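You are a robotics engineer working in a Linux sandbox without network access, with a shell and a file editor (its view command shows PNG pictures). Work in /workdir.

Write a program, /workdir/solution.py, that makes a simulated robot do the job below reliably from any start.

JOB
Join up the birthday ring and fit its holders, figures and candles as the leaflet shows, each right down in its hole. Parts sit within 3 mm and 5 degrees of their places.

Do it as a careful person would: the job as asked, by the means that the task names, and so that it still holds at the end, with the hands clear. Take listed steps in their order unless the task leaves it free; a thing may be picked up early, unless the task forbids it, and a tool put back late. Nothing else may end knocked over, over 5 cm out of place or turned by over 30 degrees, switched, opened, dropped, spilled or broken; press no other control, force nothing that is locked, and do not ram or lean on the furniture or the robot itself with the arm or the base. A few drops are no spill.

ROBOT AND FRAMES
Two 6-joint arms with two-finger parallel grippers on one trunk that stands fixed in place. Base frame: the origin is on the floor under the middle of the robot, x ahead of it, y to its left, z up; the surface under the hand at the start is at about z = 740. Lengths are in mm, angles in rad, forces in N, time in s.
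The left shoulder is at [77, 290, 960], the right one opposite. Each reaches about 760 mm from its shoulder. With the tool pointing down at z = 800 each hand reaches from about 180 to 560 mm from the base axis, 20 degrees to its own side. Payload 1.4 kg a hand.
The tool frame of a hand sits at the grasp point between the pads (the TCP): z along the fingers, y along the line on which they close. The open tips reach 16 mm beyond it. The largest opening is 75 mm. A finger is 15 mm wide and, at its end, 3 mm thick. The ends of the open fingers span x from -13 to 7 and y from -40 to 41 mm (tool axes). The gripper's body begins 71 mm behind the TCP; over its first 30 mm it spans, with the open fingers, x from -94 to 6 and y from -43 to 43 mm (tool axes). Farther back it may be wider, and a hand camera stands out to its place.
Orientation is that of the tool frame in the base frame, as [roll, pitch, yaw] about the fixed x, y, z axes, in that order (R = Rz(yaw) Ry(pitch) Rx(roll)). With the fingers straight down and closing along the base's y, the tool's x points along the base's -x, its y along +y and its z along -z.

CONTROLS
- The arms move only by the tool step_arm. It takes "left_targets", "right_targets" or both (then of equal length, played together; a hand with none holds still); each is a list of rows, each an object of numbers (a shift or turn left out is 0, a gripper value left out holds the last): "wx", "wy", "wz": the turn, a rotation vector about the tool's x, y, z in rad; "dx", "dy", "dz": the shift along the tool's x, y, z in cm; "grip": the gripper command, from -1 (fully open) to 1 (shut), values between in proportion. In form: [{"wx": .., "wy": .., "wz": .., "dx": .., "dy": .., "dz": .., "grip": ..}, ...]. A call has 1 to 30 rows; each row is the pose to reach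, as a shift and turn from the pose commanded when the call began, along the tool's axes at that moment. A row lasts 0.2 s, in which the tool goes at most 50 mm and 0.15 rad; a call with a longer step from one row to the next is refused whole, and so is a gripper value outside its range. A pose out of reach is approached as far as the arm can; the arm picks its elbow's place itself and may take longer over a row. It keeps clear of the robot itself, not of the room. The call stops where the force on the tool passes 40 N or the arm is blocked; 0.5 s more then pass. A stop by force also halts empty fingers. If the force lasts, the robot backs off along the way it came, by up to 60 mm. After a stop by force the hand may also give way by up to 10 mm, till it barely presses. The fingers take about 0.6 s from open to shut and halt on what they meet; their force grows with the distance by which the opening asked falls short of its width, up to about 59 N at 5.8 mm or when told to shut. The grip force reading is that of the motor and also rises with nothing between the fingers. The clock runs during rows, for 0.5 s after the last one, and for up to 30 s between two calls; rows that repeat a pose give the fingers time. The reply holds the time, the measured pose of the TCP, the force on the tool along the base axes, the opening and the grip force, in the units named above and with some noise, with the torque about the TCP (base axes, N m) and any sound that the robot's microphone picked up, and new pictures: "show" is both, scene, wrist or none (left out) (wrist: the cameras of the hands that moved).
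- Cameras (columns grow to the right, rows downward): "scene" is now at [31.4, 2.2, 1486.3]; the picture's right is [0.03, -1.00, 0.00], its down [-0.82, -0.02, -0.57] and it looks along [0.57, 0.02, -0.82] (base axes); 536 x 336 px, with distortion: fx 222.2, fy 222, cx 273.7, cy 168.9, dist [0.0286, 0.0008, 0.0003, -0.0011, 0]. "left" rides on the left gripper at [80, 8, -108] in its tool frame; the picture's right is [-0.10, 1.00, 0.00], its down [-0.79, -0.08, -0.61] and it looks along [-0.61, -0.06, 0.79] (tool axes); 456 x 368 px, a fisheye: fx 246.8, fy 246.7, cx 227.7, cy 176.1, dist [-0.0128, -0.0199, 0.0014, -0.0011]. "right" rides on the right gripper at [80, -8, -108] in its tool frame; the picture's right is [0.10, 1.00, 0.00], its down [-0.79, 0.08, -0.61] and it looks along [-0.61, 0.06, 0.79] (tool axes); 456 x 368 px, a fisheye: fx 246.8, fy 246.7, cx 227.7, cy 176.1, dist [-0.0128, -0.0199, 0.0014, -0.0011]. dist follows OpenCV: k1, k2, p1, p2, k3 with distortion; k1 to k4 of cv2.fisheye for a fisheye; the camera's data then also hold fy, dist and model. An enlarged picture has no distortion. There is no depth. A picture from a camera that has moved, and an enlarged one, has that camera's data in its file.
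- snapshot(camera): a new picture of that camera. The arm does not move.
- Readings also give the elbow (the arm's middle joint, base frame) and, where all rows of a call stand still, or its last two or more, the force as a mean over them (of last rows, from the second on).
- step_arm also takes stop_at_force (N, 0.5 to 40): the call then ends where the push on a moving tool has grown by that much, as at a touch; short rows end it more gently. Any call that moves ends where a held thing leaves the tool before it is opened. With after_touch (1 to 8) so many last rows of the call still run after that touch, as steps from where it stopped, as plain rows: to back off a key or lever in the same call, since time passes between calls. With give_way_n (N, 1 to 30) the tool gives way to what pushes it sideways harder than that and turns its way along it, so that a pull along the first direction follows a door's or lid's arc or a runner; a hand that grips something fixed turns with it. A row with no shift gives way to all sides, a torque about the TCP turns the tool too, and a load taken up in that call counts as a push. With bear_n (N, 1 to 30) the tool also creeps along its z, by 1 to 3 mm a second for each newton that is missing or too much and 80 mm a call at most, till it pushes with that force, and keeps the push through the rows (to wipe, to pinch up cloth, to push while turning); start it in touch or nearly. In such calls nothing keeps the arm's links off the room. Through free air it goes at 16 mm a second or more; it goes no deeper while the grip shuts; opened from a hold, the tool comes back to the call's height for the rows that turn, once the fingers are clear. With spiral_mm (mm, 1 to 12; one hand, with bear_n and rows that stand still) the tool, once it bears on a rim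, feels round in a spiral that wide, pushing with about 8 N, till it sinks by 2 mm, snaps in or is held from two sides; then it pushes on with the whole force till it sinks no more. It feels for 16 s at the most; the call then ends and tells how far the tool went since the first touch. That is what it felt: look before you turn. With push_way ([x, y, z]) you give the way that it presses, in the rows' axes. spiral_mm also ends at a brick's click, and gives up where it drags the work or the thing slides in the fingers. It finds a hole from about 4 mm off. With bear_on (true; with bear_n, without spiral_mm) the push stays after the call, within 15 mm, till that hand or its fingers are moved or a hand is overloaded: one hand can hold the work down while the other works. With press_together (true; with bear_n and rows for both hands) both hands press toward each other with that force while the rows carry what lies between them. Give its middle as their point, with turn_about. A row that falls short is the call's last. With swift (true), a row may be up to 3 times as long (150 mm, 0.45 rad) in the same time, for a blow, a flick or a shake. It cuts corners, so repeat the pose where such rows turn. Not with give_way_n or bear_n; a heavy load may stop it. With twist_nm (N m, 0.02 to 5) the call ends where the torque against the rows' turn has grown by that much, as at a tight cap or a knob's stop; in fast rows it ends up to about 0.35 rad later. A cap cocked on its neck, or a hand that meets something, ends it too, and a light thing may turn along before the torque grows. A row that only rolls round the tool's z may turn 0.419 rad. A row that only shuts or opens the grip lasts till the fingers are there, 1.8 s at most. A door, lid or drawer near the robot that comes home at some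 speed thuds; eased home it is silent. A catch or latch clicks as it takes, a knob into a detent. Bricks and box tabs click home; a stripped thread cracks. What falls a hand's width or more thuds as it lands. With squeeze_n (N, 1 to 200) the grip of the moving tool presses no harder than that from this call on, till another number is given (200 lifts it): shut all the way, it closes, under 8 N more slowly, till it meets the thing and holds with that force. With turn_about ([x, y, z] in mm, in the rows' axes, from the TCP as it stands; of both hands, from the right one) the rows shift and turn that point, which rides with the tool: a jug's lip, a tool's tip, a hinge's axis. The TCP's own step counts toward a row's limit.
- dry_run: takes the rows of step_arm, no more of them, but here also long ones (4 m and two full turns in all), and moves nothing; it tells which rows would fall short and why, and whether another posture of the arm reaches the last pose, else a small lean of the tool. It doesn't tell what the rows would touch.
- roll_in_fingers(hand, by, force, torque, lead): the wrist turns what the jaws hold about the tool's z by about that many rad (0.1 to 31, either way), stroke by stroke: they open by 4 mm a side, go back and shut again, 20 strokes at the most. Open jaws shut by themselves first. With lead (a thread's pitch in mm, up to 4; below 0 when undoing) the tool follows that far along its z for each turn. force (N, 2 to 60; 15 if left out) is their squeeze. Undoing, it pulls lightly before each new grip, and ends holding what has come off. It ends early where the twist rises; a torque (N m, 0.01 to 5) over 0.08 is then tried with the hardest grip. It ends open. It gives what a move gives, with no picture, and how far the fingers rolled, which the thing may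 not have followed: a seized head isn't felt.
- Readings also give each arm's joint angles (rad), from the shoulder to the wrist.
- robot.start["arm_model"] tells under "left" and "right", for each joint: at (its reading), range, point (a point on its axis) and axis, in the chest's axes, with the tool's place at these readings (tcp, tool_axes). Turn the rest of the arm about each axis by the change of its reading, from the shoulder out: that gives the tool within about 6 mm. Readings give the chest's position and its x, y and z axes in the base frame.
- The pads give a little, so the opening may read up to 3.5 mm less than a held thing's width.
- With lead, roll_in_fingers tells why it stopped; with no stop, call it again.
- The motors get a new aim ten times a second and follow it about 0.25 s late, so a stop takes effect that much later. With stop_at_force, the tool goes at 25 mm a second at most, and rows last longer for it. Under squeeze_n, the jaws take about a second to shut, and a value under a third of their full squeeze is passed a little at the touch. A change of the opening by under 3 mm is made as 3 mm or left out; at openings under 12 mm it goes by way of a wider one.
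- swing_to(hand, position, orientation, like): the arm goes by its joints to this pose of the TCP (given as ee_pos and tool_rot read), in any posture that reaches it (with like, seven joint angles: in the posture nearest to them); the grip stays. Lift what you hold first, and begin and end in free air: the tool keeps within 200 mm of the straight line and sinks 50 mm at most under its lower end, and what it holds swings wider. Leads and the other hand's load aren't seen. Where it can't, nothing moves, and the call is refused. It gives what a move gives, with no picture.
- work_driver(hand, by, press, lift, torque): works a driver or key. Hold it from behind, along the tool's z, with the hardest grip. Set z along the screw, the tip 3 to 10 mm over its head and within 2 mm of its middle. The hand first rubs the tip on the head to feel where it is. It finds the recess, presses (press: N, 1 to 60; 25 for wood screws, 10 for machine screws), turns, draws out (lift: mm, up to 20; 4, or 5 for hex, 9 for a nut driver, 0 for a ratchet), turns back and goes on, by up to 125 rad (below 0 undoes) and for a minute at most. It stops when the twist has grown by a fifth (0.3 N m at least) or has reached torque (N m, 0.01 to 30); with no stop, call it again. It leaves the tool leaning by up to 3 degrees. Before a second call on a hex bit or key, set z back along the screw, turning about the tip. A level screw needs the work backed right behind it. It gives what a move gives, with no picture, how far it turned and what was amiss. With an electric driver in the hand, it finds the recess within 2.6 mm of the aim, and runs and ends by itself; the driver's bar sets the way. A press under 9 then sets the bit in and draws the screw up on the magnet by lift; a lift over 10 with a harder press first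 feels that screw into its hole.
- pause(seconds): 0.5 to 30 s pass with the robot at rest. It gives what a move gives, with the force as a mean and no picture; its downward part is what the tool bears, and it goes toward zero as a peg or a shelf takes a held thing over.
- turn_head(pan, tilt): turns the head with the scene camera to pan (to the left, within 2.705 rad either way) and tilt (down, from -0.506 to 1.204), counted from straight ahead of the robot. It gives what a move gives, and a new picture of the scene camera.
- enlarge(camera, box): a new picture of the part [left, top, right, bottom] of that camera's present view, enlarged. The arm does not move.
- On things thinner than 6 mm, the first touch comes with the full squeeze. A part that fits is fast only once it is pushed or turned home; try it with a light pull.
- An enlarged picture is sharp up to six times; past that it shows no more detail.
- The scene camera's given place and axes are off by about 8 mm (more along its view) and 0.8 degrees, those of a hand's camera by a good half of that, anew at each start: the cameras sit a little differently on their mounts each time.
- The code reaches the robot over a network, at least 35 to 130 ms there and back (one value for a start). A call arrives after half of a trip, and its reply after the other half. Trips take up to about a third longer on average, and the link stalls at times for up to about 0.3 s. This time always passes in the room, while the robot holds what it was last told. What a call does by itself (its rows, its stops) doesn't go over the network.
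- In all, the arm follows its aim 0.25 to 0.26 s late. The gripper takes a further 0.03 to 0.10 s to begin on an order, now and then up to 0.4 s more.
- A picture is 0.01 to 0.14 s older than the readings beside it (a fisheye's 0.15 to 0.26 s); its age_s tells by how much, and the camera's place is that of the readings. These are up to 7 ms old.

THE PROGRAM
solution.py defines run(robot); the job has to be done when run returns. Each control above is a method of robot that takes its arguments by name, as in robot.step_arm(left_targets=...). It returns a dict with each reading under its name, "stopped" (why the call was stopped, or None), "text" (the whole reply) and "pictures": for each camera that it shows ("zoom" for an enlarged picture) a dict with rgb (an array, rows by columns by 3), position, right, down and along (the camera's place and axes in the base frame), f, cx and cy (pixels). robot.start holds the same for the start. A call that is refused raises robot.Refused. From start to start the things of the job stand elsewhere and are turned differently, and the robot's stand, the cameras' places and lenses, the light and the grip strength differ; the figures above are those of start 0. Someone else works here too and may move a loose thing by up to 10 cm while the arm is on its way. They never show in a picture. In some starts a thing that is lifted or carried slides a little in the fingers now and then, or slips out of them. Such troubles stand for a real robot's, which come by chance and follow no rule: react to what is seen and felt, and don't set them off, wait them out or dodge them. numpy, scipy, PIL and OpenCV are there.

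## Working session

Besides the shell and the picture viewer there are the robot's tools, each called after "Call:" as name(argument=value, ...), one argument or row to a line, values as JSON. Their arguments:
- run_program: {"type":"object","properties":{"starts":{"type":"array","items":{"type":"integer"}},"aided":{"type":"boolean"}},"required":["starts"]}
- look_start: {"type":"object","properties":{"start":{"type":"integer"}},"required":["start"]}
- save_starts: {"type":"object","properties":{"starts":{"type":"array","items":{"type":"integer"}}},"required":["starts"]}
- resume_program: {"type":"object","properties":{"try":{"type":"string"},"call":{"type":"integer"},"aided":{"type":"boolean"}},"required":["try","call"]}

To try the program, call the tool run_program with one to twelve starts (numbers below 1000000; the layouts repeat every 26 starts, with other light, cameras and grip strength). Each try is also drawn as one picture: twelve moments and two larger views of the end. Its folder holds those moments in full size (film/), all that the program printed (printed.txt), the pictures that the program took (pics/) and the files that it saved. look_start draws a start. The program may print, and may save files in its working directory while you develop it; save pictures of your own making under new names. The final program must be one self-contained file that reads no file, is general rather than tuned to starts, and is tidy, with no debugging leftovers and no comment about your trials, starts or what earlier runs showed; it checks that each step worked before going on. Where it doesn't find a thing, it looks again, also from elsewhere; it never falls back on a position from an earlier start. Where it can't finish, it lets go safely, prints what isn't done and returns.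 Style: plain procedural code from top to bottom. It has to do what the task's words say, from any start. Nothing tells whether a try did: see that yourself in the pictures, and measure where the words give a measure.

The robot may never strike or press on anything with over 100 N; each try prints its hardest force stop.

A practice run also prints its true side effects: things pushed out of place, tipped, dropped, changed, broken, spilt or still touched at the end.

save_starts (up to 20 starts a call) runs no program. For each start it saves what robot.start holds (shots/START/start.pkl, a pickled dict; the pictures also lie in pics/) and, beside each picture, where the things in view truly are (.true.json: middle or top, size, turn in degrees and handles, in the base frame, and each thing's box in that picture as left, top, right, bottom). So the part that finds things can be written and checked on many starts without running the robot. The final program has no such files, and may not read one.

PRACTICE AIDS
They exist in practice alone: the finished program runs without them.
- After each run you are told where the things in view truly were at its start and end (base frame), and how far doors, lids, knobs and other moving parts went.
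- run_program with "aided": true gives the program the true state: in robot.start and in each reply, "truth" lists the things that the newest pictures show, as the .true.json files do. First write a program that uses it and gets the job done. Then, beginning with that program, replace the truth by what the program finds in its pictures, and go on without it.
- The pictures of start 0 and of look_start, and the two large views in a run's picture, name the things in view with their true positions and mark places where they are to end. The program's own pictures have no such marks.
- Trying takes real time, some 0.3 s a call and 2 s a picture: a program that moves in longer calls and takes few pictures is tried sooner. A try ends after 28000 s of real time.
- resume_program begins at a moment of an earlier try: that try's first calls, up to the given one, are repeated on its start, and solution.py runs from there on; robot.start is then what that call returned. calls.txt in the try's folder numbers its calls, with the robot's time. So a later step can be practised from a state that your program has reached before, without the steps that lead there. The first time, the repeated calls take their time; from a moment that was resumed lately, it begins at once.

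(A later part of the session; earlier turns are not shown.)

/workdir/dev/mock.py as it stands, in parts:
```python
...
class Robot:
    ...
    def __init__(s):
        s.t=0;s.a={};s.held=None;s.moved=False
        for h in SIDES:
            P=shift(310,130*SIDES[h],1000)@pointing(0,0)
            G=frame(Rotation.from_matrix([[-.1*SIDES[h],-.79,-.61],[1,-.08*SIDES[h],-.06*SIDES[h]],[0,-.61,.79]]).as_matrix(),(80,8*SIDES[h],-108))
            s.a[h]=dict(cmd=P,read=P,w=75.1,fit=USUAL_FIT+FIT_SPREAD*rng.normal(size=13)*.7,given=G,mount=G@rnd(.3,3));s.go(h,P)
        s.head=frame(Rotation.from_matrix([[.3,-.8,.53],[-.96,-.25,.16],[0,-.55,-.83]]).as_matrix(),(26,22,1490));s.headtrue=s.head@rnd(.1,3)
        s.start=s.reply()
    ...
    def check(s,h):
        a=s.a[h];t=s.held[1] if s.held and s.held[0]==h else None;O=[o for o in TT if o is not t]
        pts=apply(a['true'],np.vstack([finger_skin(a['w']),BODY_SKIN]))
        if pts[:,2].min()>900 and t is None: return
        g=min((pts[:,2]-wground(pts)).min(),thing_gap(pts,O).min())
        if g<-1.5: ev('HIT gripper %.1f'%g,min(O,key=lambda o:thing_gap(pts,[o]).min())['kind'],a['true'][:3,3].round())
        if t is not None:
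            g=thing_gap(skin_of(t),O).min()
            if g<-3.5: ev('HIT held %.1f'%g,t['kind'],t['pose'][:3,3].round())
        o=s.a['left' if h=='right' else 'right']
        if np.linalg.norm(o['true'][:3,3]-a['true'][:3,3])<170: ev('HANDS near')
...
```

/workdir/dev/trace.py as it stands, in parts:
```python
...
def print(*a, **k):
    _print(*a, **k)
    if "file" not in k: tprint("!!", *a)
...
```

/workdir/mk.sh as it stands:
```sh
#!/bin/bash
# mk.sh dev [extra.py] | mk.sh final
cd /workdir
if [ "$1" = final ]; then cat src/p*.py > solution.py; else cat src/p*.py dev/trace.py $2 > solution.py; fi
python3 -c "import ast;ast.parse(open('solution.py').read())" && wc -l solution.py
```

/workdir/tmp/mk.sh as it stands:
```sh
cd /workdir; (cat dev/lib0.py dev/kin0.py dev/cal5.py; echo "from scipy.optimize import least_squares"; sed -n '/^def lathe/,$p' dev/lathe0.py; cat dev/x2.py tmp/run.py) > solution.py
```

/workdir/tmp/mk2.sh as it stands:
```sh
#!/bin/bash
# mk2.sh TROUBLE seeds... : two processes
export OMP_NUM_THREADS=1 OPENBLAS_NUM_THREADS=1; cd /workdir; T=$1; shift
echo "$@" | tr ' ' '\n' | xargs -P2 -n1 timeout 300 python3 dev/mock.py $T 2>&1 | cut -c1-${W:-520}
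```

```bash
cd /workdir; for n in 1 19 24; do grep -B6 -A3 "EVENT" tmp/mock/$n/trace.txt | cut -c1-170; echo; done; python3 - <<'E'
import numpy as np,pickle,glob
exec(''.join(open(f).read() for f in sorted(glob.glob('src/p*.py'))))
rng=np.random.default_rng(14)
print(rng.normal(size=13))
E
grep -h "CAL" runs/01[456]*/trace.txt; grep -h -m1 -A1 "mount" runs/01[456]*/trace.txt | cut -c1-150
```

```text
  32.6    #15 see holder f=328 found 0.90 d [ 0.5 -1.1  0.   0.6  1.2 -0.4] sd [0.2 0.2 5.9 0.2 0.2 0.2]
  32.6    #15 see candle f=328 found 0.90 d [ 0.4 -0.7  0.   0.2  0.1 -0.9] sd [0.2 0.2 5.9 0.2 0.2 0.2]
  32.6 CAL left [ 0.59  0.42  0.4  -2.3   1.39  0.88  0.05  0.31  1.1   0.04  1.45  2.01 -2.93]
  32.6 PICK #15 orange left [486. 399. 748.] tilt 15 cost 2.3  [real 1 cpu 2]
  42.4   travel to [522. 481. 796.] err [ 0.1 -0.2 -0.3]
  42.4    #19 see orange f=419 found 0.90 d [-0.2 -0.1 -0.2 -4.6 -0.5 -1.2] sd [0.2 0.2 0.2 0.2 0.2 0.2]
  42.4 EVENT HIT gripper -1.8 orange [515. 483. 764.]
  45.6   ease [ -4.4  -0.3 -27.4] err [-0.3  0.6 -0.3] F 0
  45.6    #21 see orange f=385 found 0.90 d [ 0.  -0.3 -0.2 -0.1  0.8  0.2] sd [0.2 0.2 0.2 0.2 0.2 0.2]
  51.0   ease [ 0.4  0.  24.8] err [ 1.3 -1.7  1. ] F 0

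  32.2    #15 see candle f=328 found 0.90 d [ 0.6 -0.  -0.   0.5  0.2 -0.8] sd [0.2 0.2 5.9 0.2 0.2 0.2]
  32.2    #15 see candle f=328 found 0.90 d [-0.3  1.6 -0.  -0.2 -1.  -0.6] sd [0.2 0.2 5.9 0.2 0.2 0.2]
  32.2 CAL left [-0.55 -0.23  0.9  -0.93  0.85 -2.27  0.17  0.28  0.47  0.66 -0.36  0.66 -1.96]
  32.2 PICK #15 orange left [450. 421. 748.] tilt 5 cost 2.8  [real 1 cpu 2]
  40.6   travel to [540. 423. 796.] err [-0.5  2.   0.7]
  40.6    #19 see orange f=385 found 0.90 d [-0.3 -0.2 -0.3 -0.6 -2.5 -0. ] sd [0.2 0.2 0.2 0.2 0.2 0.2]
  40.6 EVENT HIT gripper -2.0 orange [534. 426. 763.]
  43.8   ease [ -0.2  -4.7 -27.4] err [-0.4 -0.4 -0.8] F 0
  43.8    #21 see orange f=356 found 0.90 d [ 0.4  0.7 -0.3  0.1  0.6  1.2] sd [0.2 0.2 0.2 0.2 0.2 0.2]
  46.6   ease [0.7 0.5 0.9] err [ 0.3 -0.6  0.7] F 0

  32.2    #15 see candle f=328 found 0.90 d [ 0.2  1.8 -0.  -1.  -0.   0.1] sd [0.2 0.2 5.9 0.2 0.2 0.2]
  32.2    #15 see candle f=328 found 0.90 d [-1.   0.2 -0.   0.8  0.2 -0.4] sd [0.2 0.2 5.9 0.2 0.2 0.2]
  32.2 CAL left [ 1.45 -0.23 -3.17  0.21 -0.62 -0.14  0.17  0.17  0.74  0.16 -0.06  4.28 -0.57]
  32.2 PICK #15 orange left [656. 631. 748.] tilt 45 cost 6.0  [real 1 cpu 2]
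  43.2   travel to [570. 656. 796.] err [-1.1  2.  -0.5]
  43.2    #19 see orange f=349 found 0.90 d [-0.3  0.5 -0.4 -4.4 -1.6 -3.7] sd [0.2 0.2 0.2 0.2 0.2 0.2]
  43.2 EVENT HIT gripper -1.7 orange [564. 658. 763.]
  46.4   ease [ -2.6  -2.6 -29.2] err [-0.1 -0.2  0.6] F 0
  46.4    #21 see orange f=324 found 0.90 d [ 0.   0.2 -0.3  0.4 -0.1 -0.5] sd [0.2 0.2 0.2 0.2 0.2 0.2]
  49.2   ease [ 0.8  0.5 -0.8] err [-0.5 -0.1  0.1] F 0

[ 0.69551977 -0.97947417 -1.57349033 -2.92497057 -0.35323216  1.24760637
  0.03307262  0.51184403  1.02323821 -0.88214585  2.6522867  -0.87690825
  0.37355306]
  58.9 CAL left 27 [-0.6  -0.83 -0.04  0.03 -0.6   1.93  0.07  0.24  0.66  1.27 -3.81 -2.37  0.95]
  61.6 CAL left 25 [ 0.3  -1.52  0.22  1.36  0.77  0.14  0.13  0.31  1.    1.07 18.68 -1.77  0.95]
  55.5 CAL left 24 [ 0.02 -0.75 -0.38 -3.2   0.19  0.49  0.09  0.1  -0.31  0.61 -3.38 12.21  0.2 ]
  65.5 CAL left 25 [ 0.91  0.02 -1.07  1.2   2.37 -0.88  0.08  0.13 -0.08  0.68 -3.27 -0.63  0.23]
  66.7 CAL left 25 [ 0.22 -0.64 -0.63 -3.17  0.27  0.7   0.11  0.1  -0.26  0.65 -4.62 11.79  0.12]
  45.8 mount left 0.93 [-0.1   0.21  0.12 -0.84 -3.13 -1.51]
  45.8    #24 see toadstool f=267 found 0.90 d [-0.4  1.  14.3  5.3  6.3 -4.3] sd [0.5 0.5 7.8 1.6 1.7 2.6]
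--
  47.6 mount left 0.96 [-0.32 -0.11 -0.07 -1.27  2.59 -6.08]
  47.6    #22 see toadstool f=267 found 0.93 d [-0.7 -1.5 -3.4 -6.1 -8.4 -0.2] sd [0.4 0.4 3.5 0.6 0.6 0.9]
--
  40.9 mount left 0.98 [-0.26 -0.02  0.08 -0.85  1.77 -4.26]
  40.9    #22 see toadstool f=267 found 0.88 d [  2.4   2.8  -1.8 -17.5   8.7 -12.3] sd [0.5 0.4 4.  0.4 0.6 0.7]
--
  50.5 mount left 0.94 [-0.21  0.38  0.09  2.59  1.8  -4.56]
  50.5    #19 see toadstool f=267 found 0.89 d [ 1.8 -2.  -0.7  3.3  6.3 -4.7] sd [0.7 0.7 6.6 1.4 1.4 1.8]
--
  50.9 mount left 1.00 [-0.25 -0.05  0.08 -0.81  1.8  -4.22]
  50.9    #22 see toadstool f=267 found 0.93 d [  2.5   2.8   0.  -17.4   8.4 -11.7] sd [0.5 0.4 3.9 0.4 0.5 0.7]
```

```bash
cd /workdir; sed -i 's/fit=USUAL_FIT+FIT_SPREAD\*rng.normal(size=13)\*.7/fit=USUAL_FIT+FIT_SPREAD*rng.normal(size=13)*.5/; s/if g<-1.5: ev/if g<-2.5: ev/' dev/mock.py; W=420 tmp/mk2.sh 1 26 27 28 29 30 31 33 34 35 36 37 38 39 40 41 42 43 44
```

```text
26 OK 24s | the left arm was stopped: the thing left the tool / The ring is complete. / t 1066.400000000083 calls 592 | {'slide orange': 1, 'slide holder': 1, 'slip holder': 1, 'moved candle': 2, 'moved toadstool': 1, 'slide fir': 2}
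27 OK 26s | the right arm was stopped: the thing left the tool / the right arm was stopped: the thing left the tool / The ring is complete. / t 999.400000000073 calls 559 | {'slide orange': 1, 'slip fir': 2, 'slide fir': 1, 'slide candle': 1}
29 OK 22s | the left arm was stopped: the thing left the tool / the right arm was stopped: the thing left the tool / The ring is complete. / t 985.2000000000689 calls 565 | {'slip candle': 2}
28 OK 26s | the orange is not where it was / the left arm was stopped: the thing left the tool / the orange is not where it was / the left arm was stopped: the thing left the tool / the left arm was stopped: the thing left the tool / The ring is complete. / t 1149.2000000000942 calls 676 | {'slip pink': 3, 'moved fir': 1, 'slide toadstool': 1, 'slide candle': 1}
30 OK 26s | the left arm was stopped: the thing left the tool / the left arm was stopped: the thing left the tool / the left arm was stopped: the thing left the tool / there is no way to move the candle / the left arm was stopped: the thing left the tool / The ring is complete. / t 1071.4000000000822 calls 597 | {'slip pink': 1, 'slip candle': 3, 'slide candle': 1, 'moved candle': 1}
31 OK 25s | the orange did not go into its place / the orange did not go into its place / the left arm was stopped: the thing left the tool / the left arm was stopped: the thing left the tool / The ring is complete. / t 996.2000000000717 calls 581 | {'slip candle': 2}
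33 OK 24s | the right arm was stopped: the thing left the tool / the candle can't be brought there as it is held / The ring is complete. / t 1008.800000000075 calls 575 | {'slide orange': 1, 'slip candle': 1, 'slide candle': 1}
34 OK 27s | the left arm was stopped: the thing left the tool / the left arm was stopped: the thing left the tool / The ring is complete. / t 927.4000000000597 calls 526 | {'slip pink': 1, 'slip candle': 1, 'slide candle': 1}
35 OK 26s | the left arm was stopped: the thing left the tool / the left arm was stopped: the thing left the tool / The ring is complete. / t 1103.8000000000873 calls 616 | {'moved fir': 1, 'moved candle': 1, 'HIT gripper': 1, 'HIT held': 1, 'slide holder': 1, 'slip pear': 1, 'slide pear': 2, 'slide candle': 2, 'slip candle': 1}
37 OK 28s | the orange is not where it was / the orange is not where it was / the orange is not where it was / the orange is not where it was / the orange is not where it was / the orange is not where it was / The ring is complete. / t 1204.6000000001004 calls 703 | {'slide blue': 2, 'HIT gripper': 2, 'slide orange': 1, 'slide pink': 1, 'moved candle': 1, 'slide candle': 2}
36 FAIL 11 53s | the left arm was stopped: the thing left the tool / the left arm was stopped: the thing left the tool / the left arm was stopped: the thing left the tool / there is no way to move the pear / there is no way to move the pear / there is no way to move the pear / there is no way to move the pear / there is no way to move the pear / there is no way to move the pear / there is no way to move the pear / th
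38 OK 26s | the right arm was stopped: the thing left the tool / the right arm was stopped: the thing left the tool / the right arm was stopped: the thing left the tool / The ring is complete. / t 1058.000000000081 calls 593 | {'moved toadstool': 1, 'moved candle': 4, 'slide candle': 2, 'HIT gripper': 4, 'slip candle': 3}
39 OK 24s | the left arm was stopped: the thing left the tool / The ring is complete. / t 883.0000000000529 calls 500 | {'slide orange': 1, 'slide holder': 3, 'slip fir': 1, 'HIT gripper': 1, 'slide fir': 1}
41 OK 33s | the left arm was stopped: the thing left the tool / The ring is complete. / t 1082.4000000000847 calls 609 | {'slip holder': 1, 'moved fir': 1, 'moved candle': 1, 'slide toadstool': 1}
40 FAIL 17 63s | the left arm was stopped: the thing left the tool / the right arm was stopped: the thing left the tool / there is no way to move the candle / there is no way to move the candle / there is no way to move the candle / there is no way to move the candle / there is no way to move the candle / there is no way to move the candle / there is no way to move the candle / there is no way to move the candle / th
43 FAIL 17 68s | the blue is not where it was / the left arm was stopped: the thing left the tool / the pink is not where it was / the pink is not where it was / the pink is not where it was / the orange is not where it was / the right arm was stopped: the thing left the tool / the orange is not where it was / the orange is not where it was / the orange is not where it was / the right arm was stopped: the thing left 
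44 OK 20s | the orange did not go into its place / the orange did not go into its place / the left arm was stopped: the thing left the tool / The ring is complete. / t 956.4000000000649 calls 552 | {'slide pink': 1, 'slip pink': 1, 'slide holder': 1, 'moved candle': 1, 'slide candle': 1}
42 FAIL 9 166s | the left arm was stopped: the thing left the tool / there is no way to move the toadstool / there is no way to move the toadstool / there is no way to move the toadstool / there is no way to move the toadstool / there is no way to move the toadstool / there is no way to move the toadstool / there is no way to move the toadstool / there is no way to move the toadstool / there is no way to move the toa
```

```bash
cd /workdir; ./mk.sh dev; nohup sh -c 'while true; do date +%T; top -b -n1 | head -12 | tail -6; sleep 240; done' > tmp/top.log 2>&1 &
```

```text
1897 solution.py
```

Call:
run_program(
  starts=[5,14,11,9],
)

```text
start 5: the program ran to its end; ended at 715 s after 389 calls; force stops 0; side effects: none; picture: runs/017_start5/film.png
truly, at the start (base frame, mm): blue ring piece middle [430.0, 205.0, 758.0], turned -90.0 degrees; orange ring piece middle [504.0, 549.0, 758.0], turned 14.0 degrees; pink ring piece middle [270.0, 541.0, 758.0], turned 68.0 degrees; candle holder middle [335.0, 15.0, 760.0], turned -90.0 degrees; birthday candle middle [485.0, 40.0, 792.0], turned -90.0 degrees; candle holder middle [335.0, -60.0, 760.0], turned -90.0 degrees; birthday candle middle [485.0, 0.0, 792.0], turned -90.0 degrees; candle holder middle [335.0, -135.0, 760.0], turned -90.0 degrees; birthday candle middle [485.0, -40.0, 792.0], turned -90.0 degrees; candle holder middle [267.0, 15.0, 760.0], turned -90.0 degrees; birthday candle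 middle [485.0, -80.0, 792.0], turned -90.0 degrees; candle holder middle [267.0, -60.0, 760.0], turned -90.0 degrees; birthday candle middle [485.0, -120.0, 792.0], turned -90.0 degrees; candle holder middle [267.0, -135.0, 760.0], turned -90.0 degrees; birthday candle middle [485.0, -160.0, 792.0], turned -90.0 degrees; toadstool figure middle [410.0, -60.0, 777.0], turned -90.0 degrees
truly, at the end (base frame, mm): blue ring piece middle [433.0, 203.0, 758.0], turned -90.0 degrees; orange ring piece middle [327.0, 265.0, 758.0], turned 29.0 degrees; pink ring piece middle [326.0, 143.0, 758.0], turned 149.0 degrees; candle holder middle [278.0, 235.0, 768.0], turned -55.0 degrees; birthday candle middle [485.0, 40.0, 792.0], turned -90.0 degrees; candle holder middle [379.0, 292.0, 768.0], turned -42.0 degrees; birthday candle middle [485.0, 0.0, 792.0], turned -90.0 degrees; candle holder middle [278.0, 173.0, 768.0], turned -65.0 degrees; birthday candle middle [485.0, -40.0, 792.0], turned -90.0 degrees; candle holder middle [431.0, 145.0, 768.0], turned -66.0 degrees; birthday candle middle [485.0, -80.0, 792.0], turned -90.0 degrees; candle holder middle [432.0, 261.0, 768.0], turned -34.0 degrees; birthday candle middle [485.0, -120.0, 792.0], turned -90.0 degrees; candle holder middle [377.0, 115.0, 768.0], turned -48.0 degrees; birthday candle middle [485.0, -160.0, 792.0], turned -90.0 degrees; toadstool figure middle [453.0, 203.0, 785.0], turned -54.0 degrees
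Taking stock again: the holder can't be brought there as it is held
Taking stock again: the fir can't be brought there as it is held
Taking stock again: the fingers did not close well on the fir
Taking stock again: row 1 steps farther than a row can; nothing moved
Taking stock again: row 1 steps farther than a row can; nothing moved
Taking stock again: row 1 steps farther than a row can; nothing moved
Taking stock again: row 1 steps farther than a row can; nothing moved
Taking stock again: row 1 steps farther than a row can; nothing moved
Taking stock again: row 1 steps farther than a row can; nothing moved
Taking stock again: row 1 steps farther than a row can; nothing moved
Taking stock again: row 1 steps farther than a row can; nothing moved
Taking stock again: row 1 steps farther than a row can; nothing moved
While withdrawing: row 1 steps farther than a row can; nothing moved
While withdrawing: row 1 steps farther than a row can; nothing moved
While withdrawing: row 1 steps farther than a row can; nothing moved
Not done: fir, pear, candle
t 713.2 calls 377

start 14: the program ran to its end; ended at 1886 s after 986 calls; force stops 0; side effects: none; picture: runs/017_start14/film.png
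truly, at the start (base frame, mm): blue ring piece middle [480.0, 205.0, 758.0], turned -90.0 degrees; orange ring piece middle [541.0, 559.0, 758.0], turned 53.0 degrees; pink ring piece middle [343.0, 507.0, 758.0], turned -60.0 degrees; candle holder middle [385.0, 15.0, 760.0], turned -90.0 degrees; birthday candle middle [535.0, 40.0, 792.0], turned -90.0 degrees; candle holder middle [427.0, -50.0, 760.0], turned -86.0 degrees; birthday candle middle [535.0, 0.0, 792.0], turned -90.0 degrees; candle holder middle [340.0, -204.0, 752.0], turned 2.0 degrees; birthday candle middle [535.0, -40.0, 792.0], turned -90.0 degrees; candle holder middle [317.0, 15.0, 760.0], turned -90.0 degrees; birthday candle middle [535.0, -80.0, 792.0], turned -90.0 degrees; candle holder middle [317.0, -60.0, 760.0], turned -90.0 degrees; birthday candle middle [535.0, -120.0, 792.0], turned -90.0 degrees; candle holder middle [317.0, -135.0, 760.0], turned -90.0 degrees; birthday candle middle [535.0, -160.0, 792.0], turned -90.0 degrees; toadstool figure middle [491.0, -104.0, 777.0], turned 78.0 degrees
truly, at the end (base frame, mm): blue ring piece middle [486.0, 203.0, 758.0], turned -91.0 degrees; orange ring piece middle [382.0, 267.0, 758.0], turned 29.0 degrees; pink ring piece middle [379.0, 145.0, 758.0], turned 149.0 degrees; candle holder middle [484.0, 145.0, 768.0], turned -83.0 degrees; birthday candle middle [535.0, 40.0, 792.0], turned -90.0 degrees; candle holder middle [331.0, 238.0, 768.0], turned -61.0 degrees; birthday candle middle [535.0, 0.0, 792.0], turned -90.0 degrees; candle holder middle [330.0, 176.0, 768.0], turned -163.0 degrees; birthday candle middle [535.0, -40.0, 792.0], turned -90.0 degrees; candle holder middle [433.0, 293.0, 768.0], turned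 -41.0 degrees; birthday candle middle [535.0, -80.0, 792.0], turned -90.0 degrees; candle holder middle [486.0, 260.0, 768.0], turned -34.0 degrees; birthday candle middle [535.0, -120.0, 792.0], turned -90.0 degrees; candle holder middle [429.0, 116.0, 768.0], turned -46.0 degrees; birthday candle middle [535.0, -160.0, 792.0], turned -90.0 degrees; toadstool figure middle [506.0, 203.0, 785.0], turned 89.0 degrees
Taking stock again: the holder did not go into its place
Taking stock again: the fir did not go into its place
Taking stock again: the left arm was stopped: stopped in row 12 (left hand): the held thing left the tool; the commanded pose is now the measured one
Taking stock again: the fir did not go into its place
Taking stock again: the fir can't be brought there as it is held
Taking stock again: the fir did not go into its place
Taking stock again: the fir did not go into its place
Taking stock again: the fir did not go into its place
Taking stock again: the fir did not go into its place
Taking stock again: the fir did not go into its place
Taking stock again: the fir did not go into its place
Taking stock again: the fir did not go into its place
Not done: fir, pear, candle
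t 1885.9 calls 986

start 11: the program ran to its end; ended at 1919 s after 1077 calls; force stops 0; side effects: none; picture: runs/017_start11/film.png
truly, at the start (base frame, mm): blue ring piece middle [355.0, 109.0, 758.0], turned -170.0 degrees; orange ring piece middle [563.0, 547.0, 758.0], turned -133.0 degrees; pink ring piece middle [316.0, 551.0, 758.0], turned 137.0 degrees; candle holder middle [400.0, -14.0, 760.0], turned -15.0 degrees; birthday candle middle [535.0, 40.0, 792.0], turned -90.0 degrees; candle holder middle [385.0, -60.0, 760.0], turned -90.0 degrees; birthday candle middle [535.0, 0.0, 792.0], turned -90.0 degrees; candle holder middle [404.0, -133.0, 760.0], turned 175.0 degrees; birthday candle middle [535.0, -40.0, 792.0], turned -90.0 degrees; candle holder middle [345.0, 7.0, 760.0], turned -26.0 degrees; birthday candle middle [535.0, -80.0, 792.0], turned -90.0 degrees; candle holder middle [317.0, -60.0, 760.0], turned -90.0 degrees; birthday candle middle [535.0, -120.0, 792.0], turned -90.0 degrees; candle holder middle [332.0, -166.0, 760.0], turned 161.0 degrees; birthday candle middle [535.0, -160.0, 792.0], turned -90.0 degrees; toadstool figure middle [460.0, -60.0, 777.0], turned -90.0 degrees
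truly, at the end (base frame, mm): blue ring piece middle [479.0, 174.0, 758.0], turned -120.0 degrees; orange ring piece middle [418.0, 280.0, 758.0], turned 0.0 degrees; pink ring piece middle [357.0, 174.0, 758.0], turned 120.0 degrees; candle holder middle [361.0, 278.0, 768.0], turned 1.0 degrees; birthday candle middle [476.0, 278.0, 810.0], turned -90.0 degrees; candle holder middle [449.0, 124.0, 768.0], turned -64.0 degrees; birthday candle middle [507.0, 225.0, 810.0], turned -78.0 degrees; candle holder middle [388.0, 124.0, 768.0], turned -178.0 degrees; birthday candle middle [361.0, 278.0, 810.0], turned -54.0 degrees; candle holder middle [507.0, 225.0, 768.0], turned 6.0 degrees; birthday candle middle [329.0, 225.0, 810.0], turned -5.0 degrees; candle holder middle [476.0, 278.0, 768.0], turned -27.0 degrees; birthday candle middle [449.0, 124.0, 810.0], turned -31.0 degrees; candle holder middle [329.0, 225.0, 768.0], turned -157.0 degrees; birthday candle middle [298.0, 12.0, 754.0], turned -72.0 degrees; toadstool figure middle [497.0, 164.0, 785.0], turned -67.0 degrees
Taking stock again: the pear did not go into its place
Taking stock again: the left arm was stopped: stopped in row 17 (left hand): the held thing left the tool; the commanded pose is now the measured one
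Taking stock again: the pear does not show in the fingers
Taking stock again: the pear does not show in the fingers
Taking stock again: the pear does not show in the fingers
Taking stock again: the pear did not go into its place
Taking stock again: the pear did not go into its place
Taking stock again: the candle can't be brought there as it is held
Taking stock again: the candle can't be brought there as it is held
Taking stock again: the fingers did not close well on the candle
Taking stock again: there is no way to move the candle
Taking stock again: there is no way to move the candle
Taking stock again: there is no way to move the candle
Taking stock again: there is no way to move the candle
Taking stock again: there is no way to move the candle
Taking stock again: there is no way to move the candle
Taking stock again: there is no way to move the candle
Taking stock again: there is no way to move the candle
Taking stock again: there is no way to move the candle
Not done: candle
t 1918.5 calls 1077

start 9: the program ran to its end; ended at 1736 s after 888 calls; force stops 0; side effects: none; picture: runs/017_start9/film.png
truly, at the start (base frame, mm): blue ring piece middle [480.0, 205.0, 758.0], turned -90.0 degrees; orange ring piece middle [592.0, 453.0, 759.0], turned -91.0 degrees; pink ring piece middle [358.0, 539.0, 758.0], turned 131.0 degrees; candle holder middle [385.0, 15.0, 760.0], turned -90.0 degrees; birthday candle middle [535.0, 40.0, 792.0], turned -90.0 degrees; candle holder middle [364.0, -68.0, 760.0], turned 153.0 degrees; birthday candle middle [535.0, 0.0, 792.0], turned -90.0 degrees; candle holder middle [368.0, -143.0, 760.0], turned -120.0 degrees; birthday candle middle [535.0, -40.0, 792.0], turned -90.0 degrees;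 candle holder middle [317.0, 15.0, 760.0], turned -90.0 degrees; birthday candle middle [535.0, -80.0, 792.0], turned -90.0 degrees; candle holder middle [306.0, -66.0, 760.0], turned 136.0 degrees; birthday candle middle [535.0, -120.0, 792.0], turned -90.0 degrees; candle holder middle [370.0, -204.0, 752.0], turned -2.0 degrees; birthday candle middle [535.0, -160.0, 792.0], turned -90.0 degrees; toadstool figure middle [460.0, -60.0, 777.0], turned -90.0 degrees
truly, at the end (base frame, mm): blue ring piece middle [482.0, 203.0, 758.0], turned -92.0 degrees; orange ring piece middle [379.0, 266.0, 758.0], turned 28.0 degrees; pink ring piece middle [375.0, 144.0, 758.0], turned 148.0 degrees; candle holder middle [480.0, 146.0, 768.0], turned -86.0 degrees; birthday candle middle [535.0, 40.0, 792.0], turned -90.0 degrees; candle holder middle [329.0, 238.0, 768.0], turned -171.0 degrees; birthday candle middle [535.0, 0.0, 792.0], turned -90.0 degrees; candle holder middle [426.0, 115.0, 768.0], turned -90.0 degrees; birthday candle middle [535.0, -40.0, 792.0], turned -90.0 degrees; candle holder middle [482.0, 261.0, 768.0], turned -55.0 degrees; birthday candle middle [535.0, -80.0, 792.0], turned -90.0 degrees; candle holder middle [430.0, 293.0, 768.0], turned -159.0 degrees; birthday candle middle [535.0, -120.0, 792.0], turned -90.0 degrees; candle holder middle [327.0, 176.0, 768.0], turned 36.0 degrees; birthday candle middle [535.0, -160.0, 792.0], turned -90.0 degrees; toadstool figure middle [502.0, 203.0, 785.0], turned -66.0 degrees
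Taking stock again: the orange did not go into its place
Taking stock again: the orange did not go into its place
Taking stock again: the orange did not go into its place
Taking stock again: the fir does not show in the fingers
Taking stock again: the fir can't be brought there as it is held
Taking stock again: the fir did not stay where it was put
Taking stock again: the fir can't be brought there as it is held
Taking stock again: the fingers did not close well on the fir
Taking stock again: the fingers did not close well on the fir
Taking stock again: the fir did not go into its place
Taking stock again: the left arm was stopped: stopped in row 5 (left hand): the held thing left the tool; the commanded pose is now the measured one
Taking stock again: the fingers did not close well on the fir
Taking stock again: the fir did not go into its place
Not done: fir, pear, candle
t 1736.4 calls 888
```

```bash
cd /workdir; pkill -f "top -b" ; pkill -f "sleep 240"; head -30 tmp/top.log | cut -c1-100; for n in 5 14 11 9; do grep "real" runs/017_start$n/trace.txt | tail -1 | cut -c1-60,200-; grep -o "real [0-9]* cpu [0-9]*" runs/017_start$n/trace.txt | tail -1; ls -la --time-style=full-iso runs/017_start$n/trace.txt; done
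```

```text
03:53:30
  PID USER      PR  NI    VIRT    RES    SHR S  %CPU  %MEM     TIME+ COMMAND
    1 root      10 -10   66488  14280  10128 S   4.9   0.3   1:16.88 process_a+
 4946 agent     20   0    8484   5584   3328 R   4.9   0.1   0:00.01 top
    2 root      20   0       0      0      0 S   0.0   0.0   0:00.01 kthreadd
    3 root      20   0       0      0      0 S   0.0   0.0   0:00.00 pool_work+
    4 root       0 -20       0      0      0 I   0.0   0.0   0:00.00 kworker/R+
03:57:31
  PID USER      PR  NI    VIRT    RES    SHR S  %CPU  %MEM     TIME+ COMMAND
 4993 agent     20   0    8484   5596   3340 R   4.9   0.1   0:00.01 top
    1 root      10 -10   70476  17404  10128 S   0.0   0.4   1:18.21 process_a+
    2 root      20   0       0      0      0 S   0.0   0.0   0:00.01 kthreadd
    3 root      20   0       0      0      0 S   0.0   0.0   0:00.00 pool_work+
    4 root       0 -20       0      0      0 I   0.0   0.0   0:00.00 kworker/R+
04:01:31
  PID USER      PR  NI    VIRT    RES    SHR S  %CPU  %MEM     TIME+ COMMAND
    1 root      10 -10   70524  17468  10128 S   0.0   0.4   1:19.83 process_a+
    2 root      20   0       0      0      0 S   0.0   0.0   0:00.01 kthreadd
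    3 root      20   0       0      0      0 S   0.0   0.0   0:00.00 pool_work+
    4 root       0 -20       0      0      0 I   0.0   0.0   0:00.00 kworker/R+
    5 root       0 -20       0      0      0 I   0.0   0.0   0:00.00 kworker/R+
04:05:31
  PID USER      PR  NI    VIRT    RES    SHR S  %CPU  %MEM     TIME+ COMMAND
 3041 root      20   0       0      0      0 I   4.9   0.0   0:57.08 kdamond.0
    1 root      10 -10   70980  17940  10128 S   0.0   0.4   1:21.68 process_a+
    2 root      20   0       0      0      0 S   0.0   0.0   0:00.01 kthreadd
    3 root      20   0       0      0      0 S   0.0   0.0   0:00.00 pool_work+
    4 root       0 -20       0      0      0 I   0.0   0.0   0:00.00 kworker/R+
04:09:31
  PID USER      PR  NI    VIRT    RES    SHR S  %CPU  %MEM     TIME+ COMMAND
 693.0 PICK #362 fir left [376.  31. 778.] tilt 54 cost 8.9 
real 2455 cpu 124
-rw-r--r-- 1 agent agent 40790 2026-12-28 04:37:07.388379077 +0000 runs/017_start5/trace.txt
1822.4 PLACE #957 fir [365. 279. 757.] tilt 5 [real 7736 cpu
real 7736 cpu 332
-rw-r--r-- 1 agent agent 112293 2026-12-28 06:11:11.268125617 +0000 runs/017_start14/trace.txt
1918.5 SURVEY 20 missing ['candle'] can(337,28,755/89) [real
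real 6119 cpu 387
-rw-r--r-- 1 agent agent 104017 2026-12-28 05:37:40.508215918 +0000 runs/017_start11/trace.txt
1561.6 PLACE #818 fir [379. 285. 757.] tilt 65 [real 4977 cp
real 4977 cpu 264
-rw-r--r-- 1 agent agent 86132 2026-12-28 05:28:25.900240824 +0000 runs/017_start9/trace.txt
```

```bash
cd /workdir; grep -n "EVENT\|!!\|PICK\|PLACE\|placed\|SURVEY\|CAL\|STOP\|SOUND" runs/017_start5/trace.txt | cut -c1-160 | head -60
```

```text
1:  10.9 SURVEY 20 missing ['orange', 'pink', 'holder', 'toadstool', 'fir', 'pear', 'candle'] ora(530,493,748/0) pin(344,526,748/0) toa(421,-49,748/0) fir(442,-
34:  67.2 CAL left [ 0.14 -0.28 -0.52 -3.13  0.37  0.64  0.08  0.06 -0.45  0.47 -3.93 13.23  0.81]
35:  67.2 PICK #28 orange left [530. 493. 748.] tilt 20 cost 2.2  [real 188 cpu 39]
46:  93.5 PLACE #40 orange [370. 217. 748.] tilt 20 [real 240 cpu 40]
74: 124.7   placed; done: True off [1.18 0.  ] lean 0.0
75: 124.7 PICK #64 pink left [344. 526. 748.] tilt 0 cost 4.8  [real 368 cpu 43]
84: 146.2 PLACE #73 pink [371. 216. 748.] tilt 0 [real 416 cpu 44]
124: 188.6   placed; done: True off [0.61 0.  ] lean 0.0
125: 188.6 PICK #108 holder left [278. -48. 748.] tilt 7 cost 0.7  [real 585 cpu 52]
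134: 212.5 PLACE #118 holder [439. 273. 756.] tilt 5 [real 626 cpu 53]
162: 244.9   placed; done: True off [0.66 0.09] lean 1.0
163: 244.9 PICK #135 holder left [346. -49. 748.] tilt 7 cost 0.7  [real 730 cpu 58]
172: 265.7 PLACE #144 holder [387. 305. 755.] tilt 4 [real 767 cpu 58]
196: 295.6   placed; done: True off [ 0.7  -0.18] lean 1.9
197: 295.6 PICK #159 holder left [278.  27. 748.] tilt 5 cost 0.7  [real 898 cpu 64]
206: 316.0 PLACE #168 holder [440. 158. 758.] tilt 5 [real 936 cpu 65]
226: 339.6   placed; done: True off [0.88 1.09] lean 0.9
227: 339.6 PICK #181 holder left [346.  26. 748.] tilt 4 cost 0.7  [real 1015 cpu 68]
234: 356.2 PLACE #188 holder [288. 247. 755.] tilt 4 [real 1041 cpu 69]
254: 379.4   placed; done: True off [0.41 0.44] lean 0.5
255: 379.4 PICK #201 holder left [ 278. -124.  748.] tilt 11 cost 0.8  [real 1148 cpu 72]
266: 402.5 PLACE #212 holder [388. 127. 758.] tilt 15 [real 1213 cpu 72]
290: 430.3   placed; done: True off [0.5  0.59] lean 0.7
291: 430.3 PICK #227 holder left [ 346. -123.  748.] tilt 22 cost 1.2  [real 1343 cpu 76]
298: 446.9 PLACE #234 holder [288. 184. 756.] tilt 25 [real 1391 cpu 77]
331: 473.9 !! Taking stock again: the holder can't be brought there as it is held
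332: 484.5 SURVEY 20 missing ['holder', 'toadstool', 'fir', 'pear', 'candle'] hol(67,572,1006/11) toa(421,-49,748/0) fir(442,-192,741/1) pea(422,27,748/0) can(4
333: 484.5 PLACE #267 holder [287. 184. 756.] tilt 24 [real 1576 cpu 93]
361: 532.4   placed; done: True off [0.89 0.06] lean 0.6
362: 532.4 PICK #284 toadstool left [421. -49. 748.] tilt 19 cost 0.4  [real 1746 cpu 99]
371: 553.1 PLACE #294 toadstool [462. 214. 757.] tilt 20 [real 1794 cpu 100]
391: 576.6   placed; done: True off [1.98 0.9 ] lean 0.1
392: 576.6 PICK #307 fir left [ 442. -192.  741.] tilt 43 cost 4.2  [real 1889 cpu 101]
405: 606.8 PLACE #321 fir [327. 294. 757.] tilt 45 [real 1949 cpu 103]
435: 645.2 !! Taking stock again: the fir can't be brought there as it is held
436: 657.7 SURVEY 20 missing ['fir', 'pear', 'candle'] fir(69,544,1011/63) pea(422,27,748/0) can(497,-109,748/0) can(496,-28,748/0) can(497,-69,748/0) can(497,-
437: 657.7 PLACE #352 fir [374.  34. 769.] tilt -22 [real 2353 cpu 123]
444: 693.0   placed; done: False off [266.4   20.52] lean 99.8
445: 693.0 PICK #362 fir left [376.  31. 778.] tilt 54 cost 8.9  [real 2455 cpu 124]
457: 713.2 !! Taking stock again: the fingers did not close well on the fir
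458: 713.2 !! Taking stock again: row 1 steps farther than a row can; nothing moved
459: 713.2 !! Taking stock again: row 1 steps farther than a row can; nothing moved
460: 713.2 !! Taking stock again: row 1 steps farther than a row can; nothing moved
461: 713.2 !! Taking stock again: row 1 steps farther than a row can; nothing moved
462: 713.2 !! Taking stock again: row 1 steps farther than a row can; nothing moved
463: 713.2 !! Taking stock again: row 1 steps farther than a row can; nothing moved
464: 713.2 !! Taking stock again: row 1 steps farther than a row can; nothing moved
465: 713.2 !! Taking stock again: row 1 steps farther than a row can; nothing moved
466: 713.2 !! Taking stock again: row 1 steps farther than a row can; nothing moved
467: 713.2 !! While withdrawing: row 1 steps farther than a row can; nothing moved
468: 713.2 !! While withdrawing: row 1 steps farther than a row can; nothing moved
469: 713.2 !! While withdrawing: row 1 steps farther than a row can; nothing moved
470: 713.2 !! Not done: fir, pear, candle
```

```bash
cd /workdir; sed -n 362,458p runs/017_start5/trace.txt | cut -c1-150
```

```text
 532.4 PICK #284 toadstool left [421. -49. 748.] tilt 19 cost 0.4  [real 1746 cpu 99]
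 539.4   travel to [421. -47. 834.] err [ 0.5  0.5 -1.6]
 539.4    #288 see toadstool f=877 found 0.98 d [-0.5  0.   6.4 -1.6  0.7  2.8] sd [0.1 0.1 2.3 0.2 0.2 0.4]
 543.1   ease [ -2.1   0.6 -33.6] err [-0.1 -0.9  1.1] F [-0.8, -0.3, -0.5]
 543.1    #290 see toadstool f=920 found 0.97 d [ 0.1  0.   0.5 -0.4 -0.5 -0.2] sd [0.1 0.1 2.3 0.1 0.1 0.1]
 546.4   ease [-0.2  0.3 -1.3] err [-0.5 -0.7  0.2] F [0.0, 1.0, -1.0]
 546.4    #292 see toadstool f=921 found 0.97 d [-0.2 -0.1 -8.6 -0.2  0.2  0.3] sd [0.1 0.1 1.6 0.1 0.2 0.2]
 553.1   ease [ 0.3  0.7 24.1] err [-0.5  0.1 -1.8] F [0.0, -0.4, 0.5]
 553.1   picked 37.8
 553.1 PLACE #294 toadstool [462. 214. 757.] tilt 20 [real 1794 cpu 100]
 559.7   travel to [461. 213. 831.] err [-0.8  0.2  0.1]
 559.7    #297 see blue f=533 found 0.94 d [-0.1  0.3 -0.  -1.4  0.9 -1.9] sd [0.1 0.1 0.1 0.1 0.1 0.2]
 559.7    #297 see toadstool f=533 found 0.93 d [-0.1  0.1  0.2  0.7 -1.  -0.1] sd [0.1 0.1 3.9 0.1 0.  0.1]
 559.7   offset beside 1.67 above 28.94 [ 0.8 -1.5 28.9] tilt 0.1 
 563.4   ease [ -1.    1.8 -15.4] err [0.  0.2 0.2] F [-1.0, 0.5, 0.4]
 563.4    #299 see blue f=569 found 0.91 d [ 0.1  0.1  0.4 -0.  -0.6  0.3] sd [0.1 0.1 0.1 0.1 0.1 0.2]
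 563.4    #299 see toadstool f=569 found 0.87 d [-0.  -0.  -0.2 -0.  -0.   0. ] sd [0.1 0.1 3.9 0.1 0.  0.1]
 563.4   offset beside 0.40 above 13.60 [-0.1  0.4 13.6] tilt 0.2 
 567.1   ease [ 0.1 -0.3 -9. ] err [-0.2  0.4 -0.4] F [0.4, -0.3, -0.5]
 567.1    #301 see blue f=606 found 0.91 d [ 0.  -0.   0.3  0.5  0.3  0.2] sd [0.1 0.1 0.1 0.1 0.1 0.2]
 567.1    #301 see toadstool f=606 found 0.89 d [ 0.1  0.2 -0.1 -0.2  0.   0. ] sd [0.1 0.1 4.  0.1 0.1 0.1]
 567.1   offset beside 0.83 above 3.92 [-0.8 -0.1  3.9] tilt 0.4 
 570.7   ease [ 0.6  0.3 -5.9] err [0.1 0.2 2.2] F [-0.6, -0.1, 1.3]
 570.7    #303 see blue f=604 found 0.96 d [ 0.  -0.   0.3  0.4  0.3 -0. ] sd [0.1 0.1 0.4 0.1 0.1 0.2]
 570.7    #303 see toadstool f=604 found 0.88 d [ 0.1  0.2 -1.3 -0.1  0.1  0. ] sd [0.1 0.1 2.4 0.1 0.1 0.1]
 570.7   offset beside 0.67 above 0.71 [-0.2 -0.6  0.7] tilt 0.1 
 576.6   ease [-0.  -0.1 37.9] err [ 0.4  0.2 -1. ] F [0.5, -1.3, -0.7]
 576.6    #307 see blue f=648 found 0.89 d [-0.1  0.1 -1.7 -0.5  0.1 -0.2] sd [0.1 0.1 0.1 0.1 0.1 0.2]
 576.6    #307 see toadstool f=648 found 0.98 d [ 0.3 -0.   2.3  0.   2.5  0.2] sd [0.1 0.1 2.4 0.1 0.1 0.1]
 576.6   placed; done: True off [1.98 0.9 ] lean 0.1
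 576.6 PICK #307 fir left [ 442. -192.  741.] tilt 43 cost 4.2  [real 1889 cpu 101]
 585.8   travel to [ 438. -188.  831.] err [-0.   0.5  1.3]
 585.8    #311 see fir f=694 found 0.85 d [-1.4 -0.5  0.2 -4.1  1.7  5.7] sd [0.1 0.1 2.3 0.1 0.1 0.1]
 590.2   ease [ -4.4   2.4 -40. ] err [-0.5  0.5 -1.4] F [1.2, -1.3, -0.5]
 590.2    #313 see fir f=828 found 0.89 d [-0.1 -0.  -0.8 -0.9 -0.2 -0.4] sd [0.1 0.1 2.5 0.1 0.1 0.1]
 593.6   ease [-0.4 -0.6  1. ] err [-0.   0.2 -1.6] F [0.8, -0.5, -1.0]
 593.6    #315 see fir f=820 found 0.89 d [-0.  -0.  -2.3  0.7  0.7 -0. ] sd [0.2 0.1 2.5 0.1 0.1 0.1]
 596.8   ease [0.7 0.5 1.5] err [-0.1  0.6 -1.2] F [0.0, 0.0, 0.4]
 596.8    #317 see fir f=828 found 0.88 d [-0.  -0.   0.8 -0.4 -0.5  0.3] sd [0.2 0.1 2.6 0.1 0.1 0.1]
 600.0   ease [-0.3 -1.1  1.6] err [ 1.2  0.9 -0.8] F [-1.7, 3.6, -0.2]
 600.0    #319 see fir f=818 found 0.88 d [ 0.   0.   0.4 -0.2  0.1 -0.4] sd [0.1 0.1 2.5 0.1 0.1 0.1]
 606.8   ease [ 0.   0.6 24.3] err [-0.9 -0.9 -1.5] F [-0.1, 0.9, -0.3]
 606.8   picked 28.6
 606.8 PLACE #321 fir [327. 294. 757.] tilt 45 [real 1949 cpu 103]
 615.4   travel to [323. 299. 830.] err [0.  0.2 0.1]
 615.4    #324 see orange f=451 found 0.87 d [-0.  -0.2  0.6  0.9 -0.  -2.1] sd [0.1 0.1 0.1 0.2 0.1 0.1]
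 615.4    #324 see fir f=451 found 0.84 d [-0.9  1.1 -1.5  0.5  1.   0.7] sd [0.2 0.2 2.4 0.2 0.1 0.1]
 615.4   offset beside 2.41 above 29.19 [ 0.9  2.2 29.2] tilt 1.4 
 619.7   ease [ -1.7  -2.4 -16.1] err [ 2.3 -0.3  2.2] F [-1.0, -0.6, 1.3]
 619.7    #326 see orange f=501 found 0.86 d [ 0.  -0.   0.   0.5 -0.1  0.8] sd [0.1 0.1 0.1 0.2 0.1 0.1]
 619.7    #326 see fir f=501 found 0.83 d [ 0.7  0.8 -0.2 -0.5  0.4  0.1] sd [0.1 0.2 3.2 0.1 0.1 0.1]
 619.7   offset beside 2.29 above 14.76 [ 2.   1.1 14.8] tilt 0.7 
 624.2   ease [-2.1  0.4 -1.7] err [ 3.2 -0.1  1.8] F [-0.2, -0.3, -0.3]
 624.2    #328 see orange f=497 found 0.84 d [-0.   0.   0.3  0.4  0.7  0. ] sd [0.1 0.1 0.1 0.2 0.1 0.1]
 624.2    #328 see fir f=497 found 0.84 d [ 1.6  2.5 -0.  -1.5  1.   0. ] sd [0.2 0.2 3.3 0.1 0.1 0.1]
 624.2   offset beside 2.57 above 14.83 [ 2.4  1.  14.8] tilt 2.5 
 629.3   ease [-3.6  0.9 -2.2] err [ 2.  -0.8  1.8] F [-0.5, 0.4, -0.4]
 629.3    #330 see orange f=502 found 0.83 d [ 0.  -0.  -0.1  0.1 -0.6  0.5] sd [0.1 0.1 0.1 0.2 0.1 0.1]
 629.3    #330 see fir f=502 found 0.85 d [ 1.1  1.6  0.6 -1.1  0.7  0.1] sd [0.1 0.2 2.9 0.1 0.1 0. ]
 629.3   offset beside 1.58 above 14.61 [ 1.2  1.  14.6] tilt 1.6 
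 634.3   ease [-2.   0.4 -1.6] err [1.4 0.1 1.6] F [-0.1, 0.3, -0.3]
 634.3    #332 see orange f=513 found 0.83 d [ 0.  -0.   0.1  0.4 -0.   0.1] sd [0.1 0.1 0.1 0.2 0.1 0.1]
 634.3    #332 see fir f=513 found 0.82 d [ 1.3  1.8  2.6 -1.2  0.9  0.1] sd [0.1 0.1 1.4 0.1 0.1 0. ]
 634.3   offset beside 1.56 above 14.60 [ 0.3  1.5 14.6] tilt 1.9 
 639.5   ease [-1.2 -0.1 -1.8] err [ 2.4 -0.8  1.9] F [0.5, -0.4, 1.4]
 639.5    #334 see orange f=504 found 0.82 d [ 0.  -0.1  0.1  0.7  0.1  0.2] sd [0.1 0.1 0.1 0.2 0.1 0.1]
 639.5    #334 see fir f=504 found 0.83 d [ 3.   4.6 -2.4 -2.6  1.7  0.1] sd [0.2 0.2 2.9 0.2 0.2 0. ]
 639.5   offset beside 1.41 above 14.65 [ 0.5  1.3 14.6] tilt 4.7 
 645.2   ease [ -2.7   1.4 -11.5] err [ 8.3 -3.4 10.4] F [-0.3, 0.1, 3.6]
 645.2    #336 see orange f=466 found 0.80 d [0.2 0.  0.3 1.8 1.  0.4] sd [0.1 0.1 0.2 0.3 0.1 0.1]
 645.2    #336 see fir f=466 found 0.50 d [ 6.6 10.7  1.4 -8.   5.2 -0.2] sd [0.5 0.4 2.5 0.4 0.3 0.1]
 645.2    #336 see fir f=466 found 0.75 d [10.6 14.  10.4 -8.6  5.7  1.3] sd [0.6 0.4 2.3 0.3 0.2 0.1]
 645.2   offset beside 1.87 above 14.98 [ 1.   1.6 15. ] tilt 14.9 
 645.2 !! Taking stock again: the fir can't be brought there as it is held
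 657.7 SURVEY 20 missing ['fir', 'pear', 'candle'] fir(69,544,1011/63) pea(422,27,748/0) can(497,-109,748/0) can(496,-28,748/0) can(497,-69,748/0) can
 657.7 PLACE #352 fir [374.  34. 769.] tilt -22 [real 2353 cpu 123]
 680.6   travel to [339.  12. 789.] err [ 0.1  0.2 -0.7]
 680.6    #356 see fir f=708 found 0.82 d [ 1.4  0.1  0.  -0.  -0.3  1. ] sd [2.9 1.5 0.6 0.  0.1 0.3]
 684.5   ease [  0.1  -0.  -10.9] err [ 0.5 -0.5  2.1] F [-0.2, -1.1, 1.9]
 687.5   ease [ 0.   0.  -8.1] err [-0.1 -0.5  8.1] F [-0.2, -1.1, 2.2]
 693.0   ease [ 0.4  0.1 39.6] err [-0.7  1.  -1.1] F [-0.1, 2.6, -0.3]
 693.0    #362 see fir f=910 found 0.88 d [-0.4  1.  -0.2  1.7 -1.1  0.8] sd [2.5 1.3 0.5 0.  0.1 0.3]
 693.0   placed; done: False off [266.4   20.52] lean 99.8
 693.0 PICK #362 fir left [376.  31. 778.] tilt 54 cost 8.9  [real 2455 cpu 124]
 702.2   travel to [336.   8. 820.] err [-23.8  27.8  12. ]
 702.2    #366 see fir f=831 found 0.93 d [-0.6  0.  -0.1 -6.4  0.2 -3.2] sd [5.9 3.5 1.1 0.3 0.  0.2]
 703.3   ease [ 17.6 -27.5 -58.8] err [-17.6  27.5  58.8] F [0.8, -0.6, 1.7]
 703.3    #368 see fir f=918 found 0.94 d [ 1.1  0.7  0.2 -0.3 -0.   0.2] sd [9.4 5.4 1.8 0.3 0.  0.1]
 704.5   ease [ 17.3 -27.5 -58.6] err [-17.3  27.5  58.6] F [0.5, -0.5, 1.4]
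 704.5    #370 see fir f=911 found 0.93 d [ 0.8  0.4  0.2 -0.   0.   0. ] sd [8.5 4.7 1.8 0.3 0.  0.2]
 705.6   ease [ 17.3 -27.4 -58.6] err [-17.3  27.4  58.6] F [0.8, -0.4, 1.5]
 705.6    #372 see fir f=911 found 0.93 d [ 0.5  0.3  0.1 -0.  -0.   0. ] sd [12.4  7.1  2.5  0.2  0.   0.1]
 706.9   ease [ 17.3 -27.4 -58.6] err [-17.3  27.4  58.6] F [0.8, -0.3, 0.8]
 706.9    #374 see fir f=911 found 0.93 d [-1.5 -0.9 -0.3  0.1  0.  -0. ] sd [7.1 4.2 1.4 0.4 0.  0.2]
 708.1   ease [ 17.3 -27.4 -58.6] err [-17.3  27.4  58.6] F [2.3, 0.3, 1.2]
 713.2 !! Taking stock again: the fingers did not close well on the fir
 713.2 !! Taking stock again: row 1 steps farther than a row can; nothing moved
```

```bash
cd /workdir; cat tmp/vw.py; ls runs/017_start5 runs/017_start5/film | head -40; tail -12 runs/017_start5/calls.txt | cut -c1-200
```

```text
# vw.py RUN ncols scale n1 n2 ... : hand views (by call number) with fits drawn
exec(open('/workdir/dev/mod.py').read())
def views(run): 
    V=pickle.load(open(f'/workdir/runs/{run}/trace.pkl','rb'))[1]
    for v in V: v['image']=cv2.imdecode(v['jpg'],1).astype(np.float32)
    return V
if __name__=='__main__':
    V=views(sys.argv[1]);ims=[];want=[]
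    for a in sys.argv[4:]: want+=list(range(int(a.split('-')[0]),int(a.split('-')[-1])+1))
    for v in V:
        if v['n'] not in want: continue
        if v['tag']=='head': im=drawv(v,v['things'])
        else:
            im=np.ascontiguousarray(np.clip(v['image'],0,255).astype(np.uint8)[...,::-1])
            for f in v['fits']:
                w=dict(v,pose=f['cam'],gripper=f['gripper']);P=outline(w,f['kind'],f['pose'],f['others'],5)[0]
                for u in project(w,apply(f['pose'],P)): cv2.circle(im,tuple((u*16).astype(int)),10,(0,255,0) if f['found']>.55 else (0,0,255),-1,cv2.LINE_AA,4)
        cv2.putText(im,f"#{v['n']} "+' '.join('%s %.2f'%(f['kind'][:3],f['found']) for f in v.get('fits',[])[:4]),(3,14),0,.45,(255,255,255),1);ims.append(im)
    tile(ims,int(sys.argv[2]),sc=float(sys.argv[3]))
runs/017_start5:
calls.txt
film
film.png
pics
printed.txt
solution.py
trace.pkl
trace.txt

runs/017_start5/film:
00_0s.png
01_56s.png
02_85s.png
03_119s.png
04_151s.png
05_189s.png
06_241s.png
07_304s.png
08_379s.png
09_484s.png
10_603s.png
11_715s.png
366 702.3 s enlarge
367 703.3 s step_arm
368 703.5 s enlarge
369 704.5 s step_arm
370 704.7 s enlarge
371 705.6 s step_arm
372 705.8 s enlarge
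373 706.9 s step_arm
374 707.0 s enlarge
375 708.1 s step_arm
376 712.0 s step_arm
377 713.2 s step_arm
```

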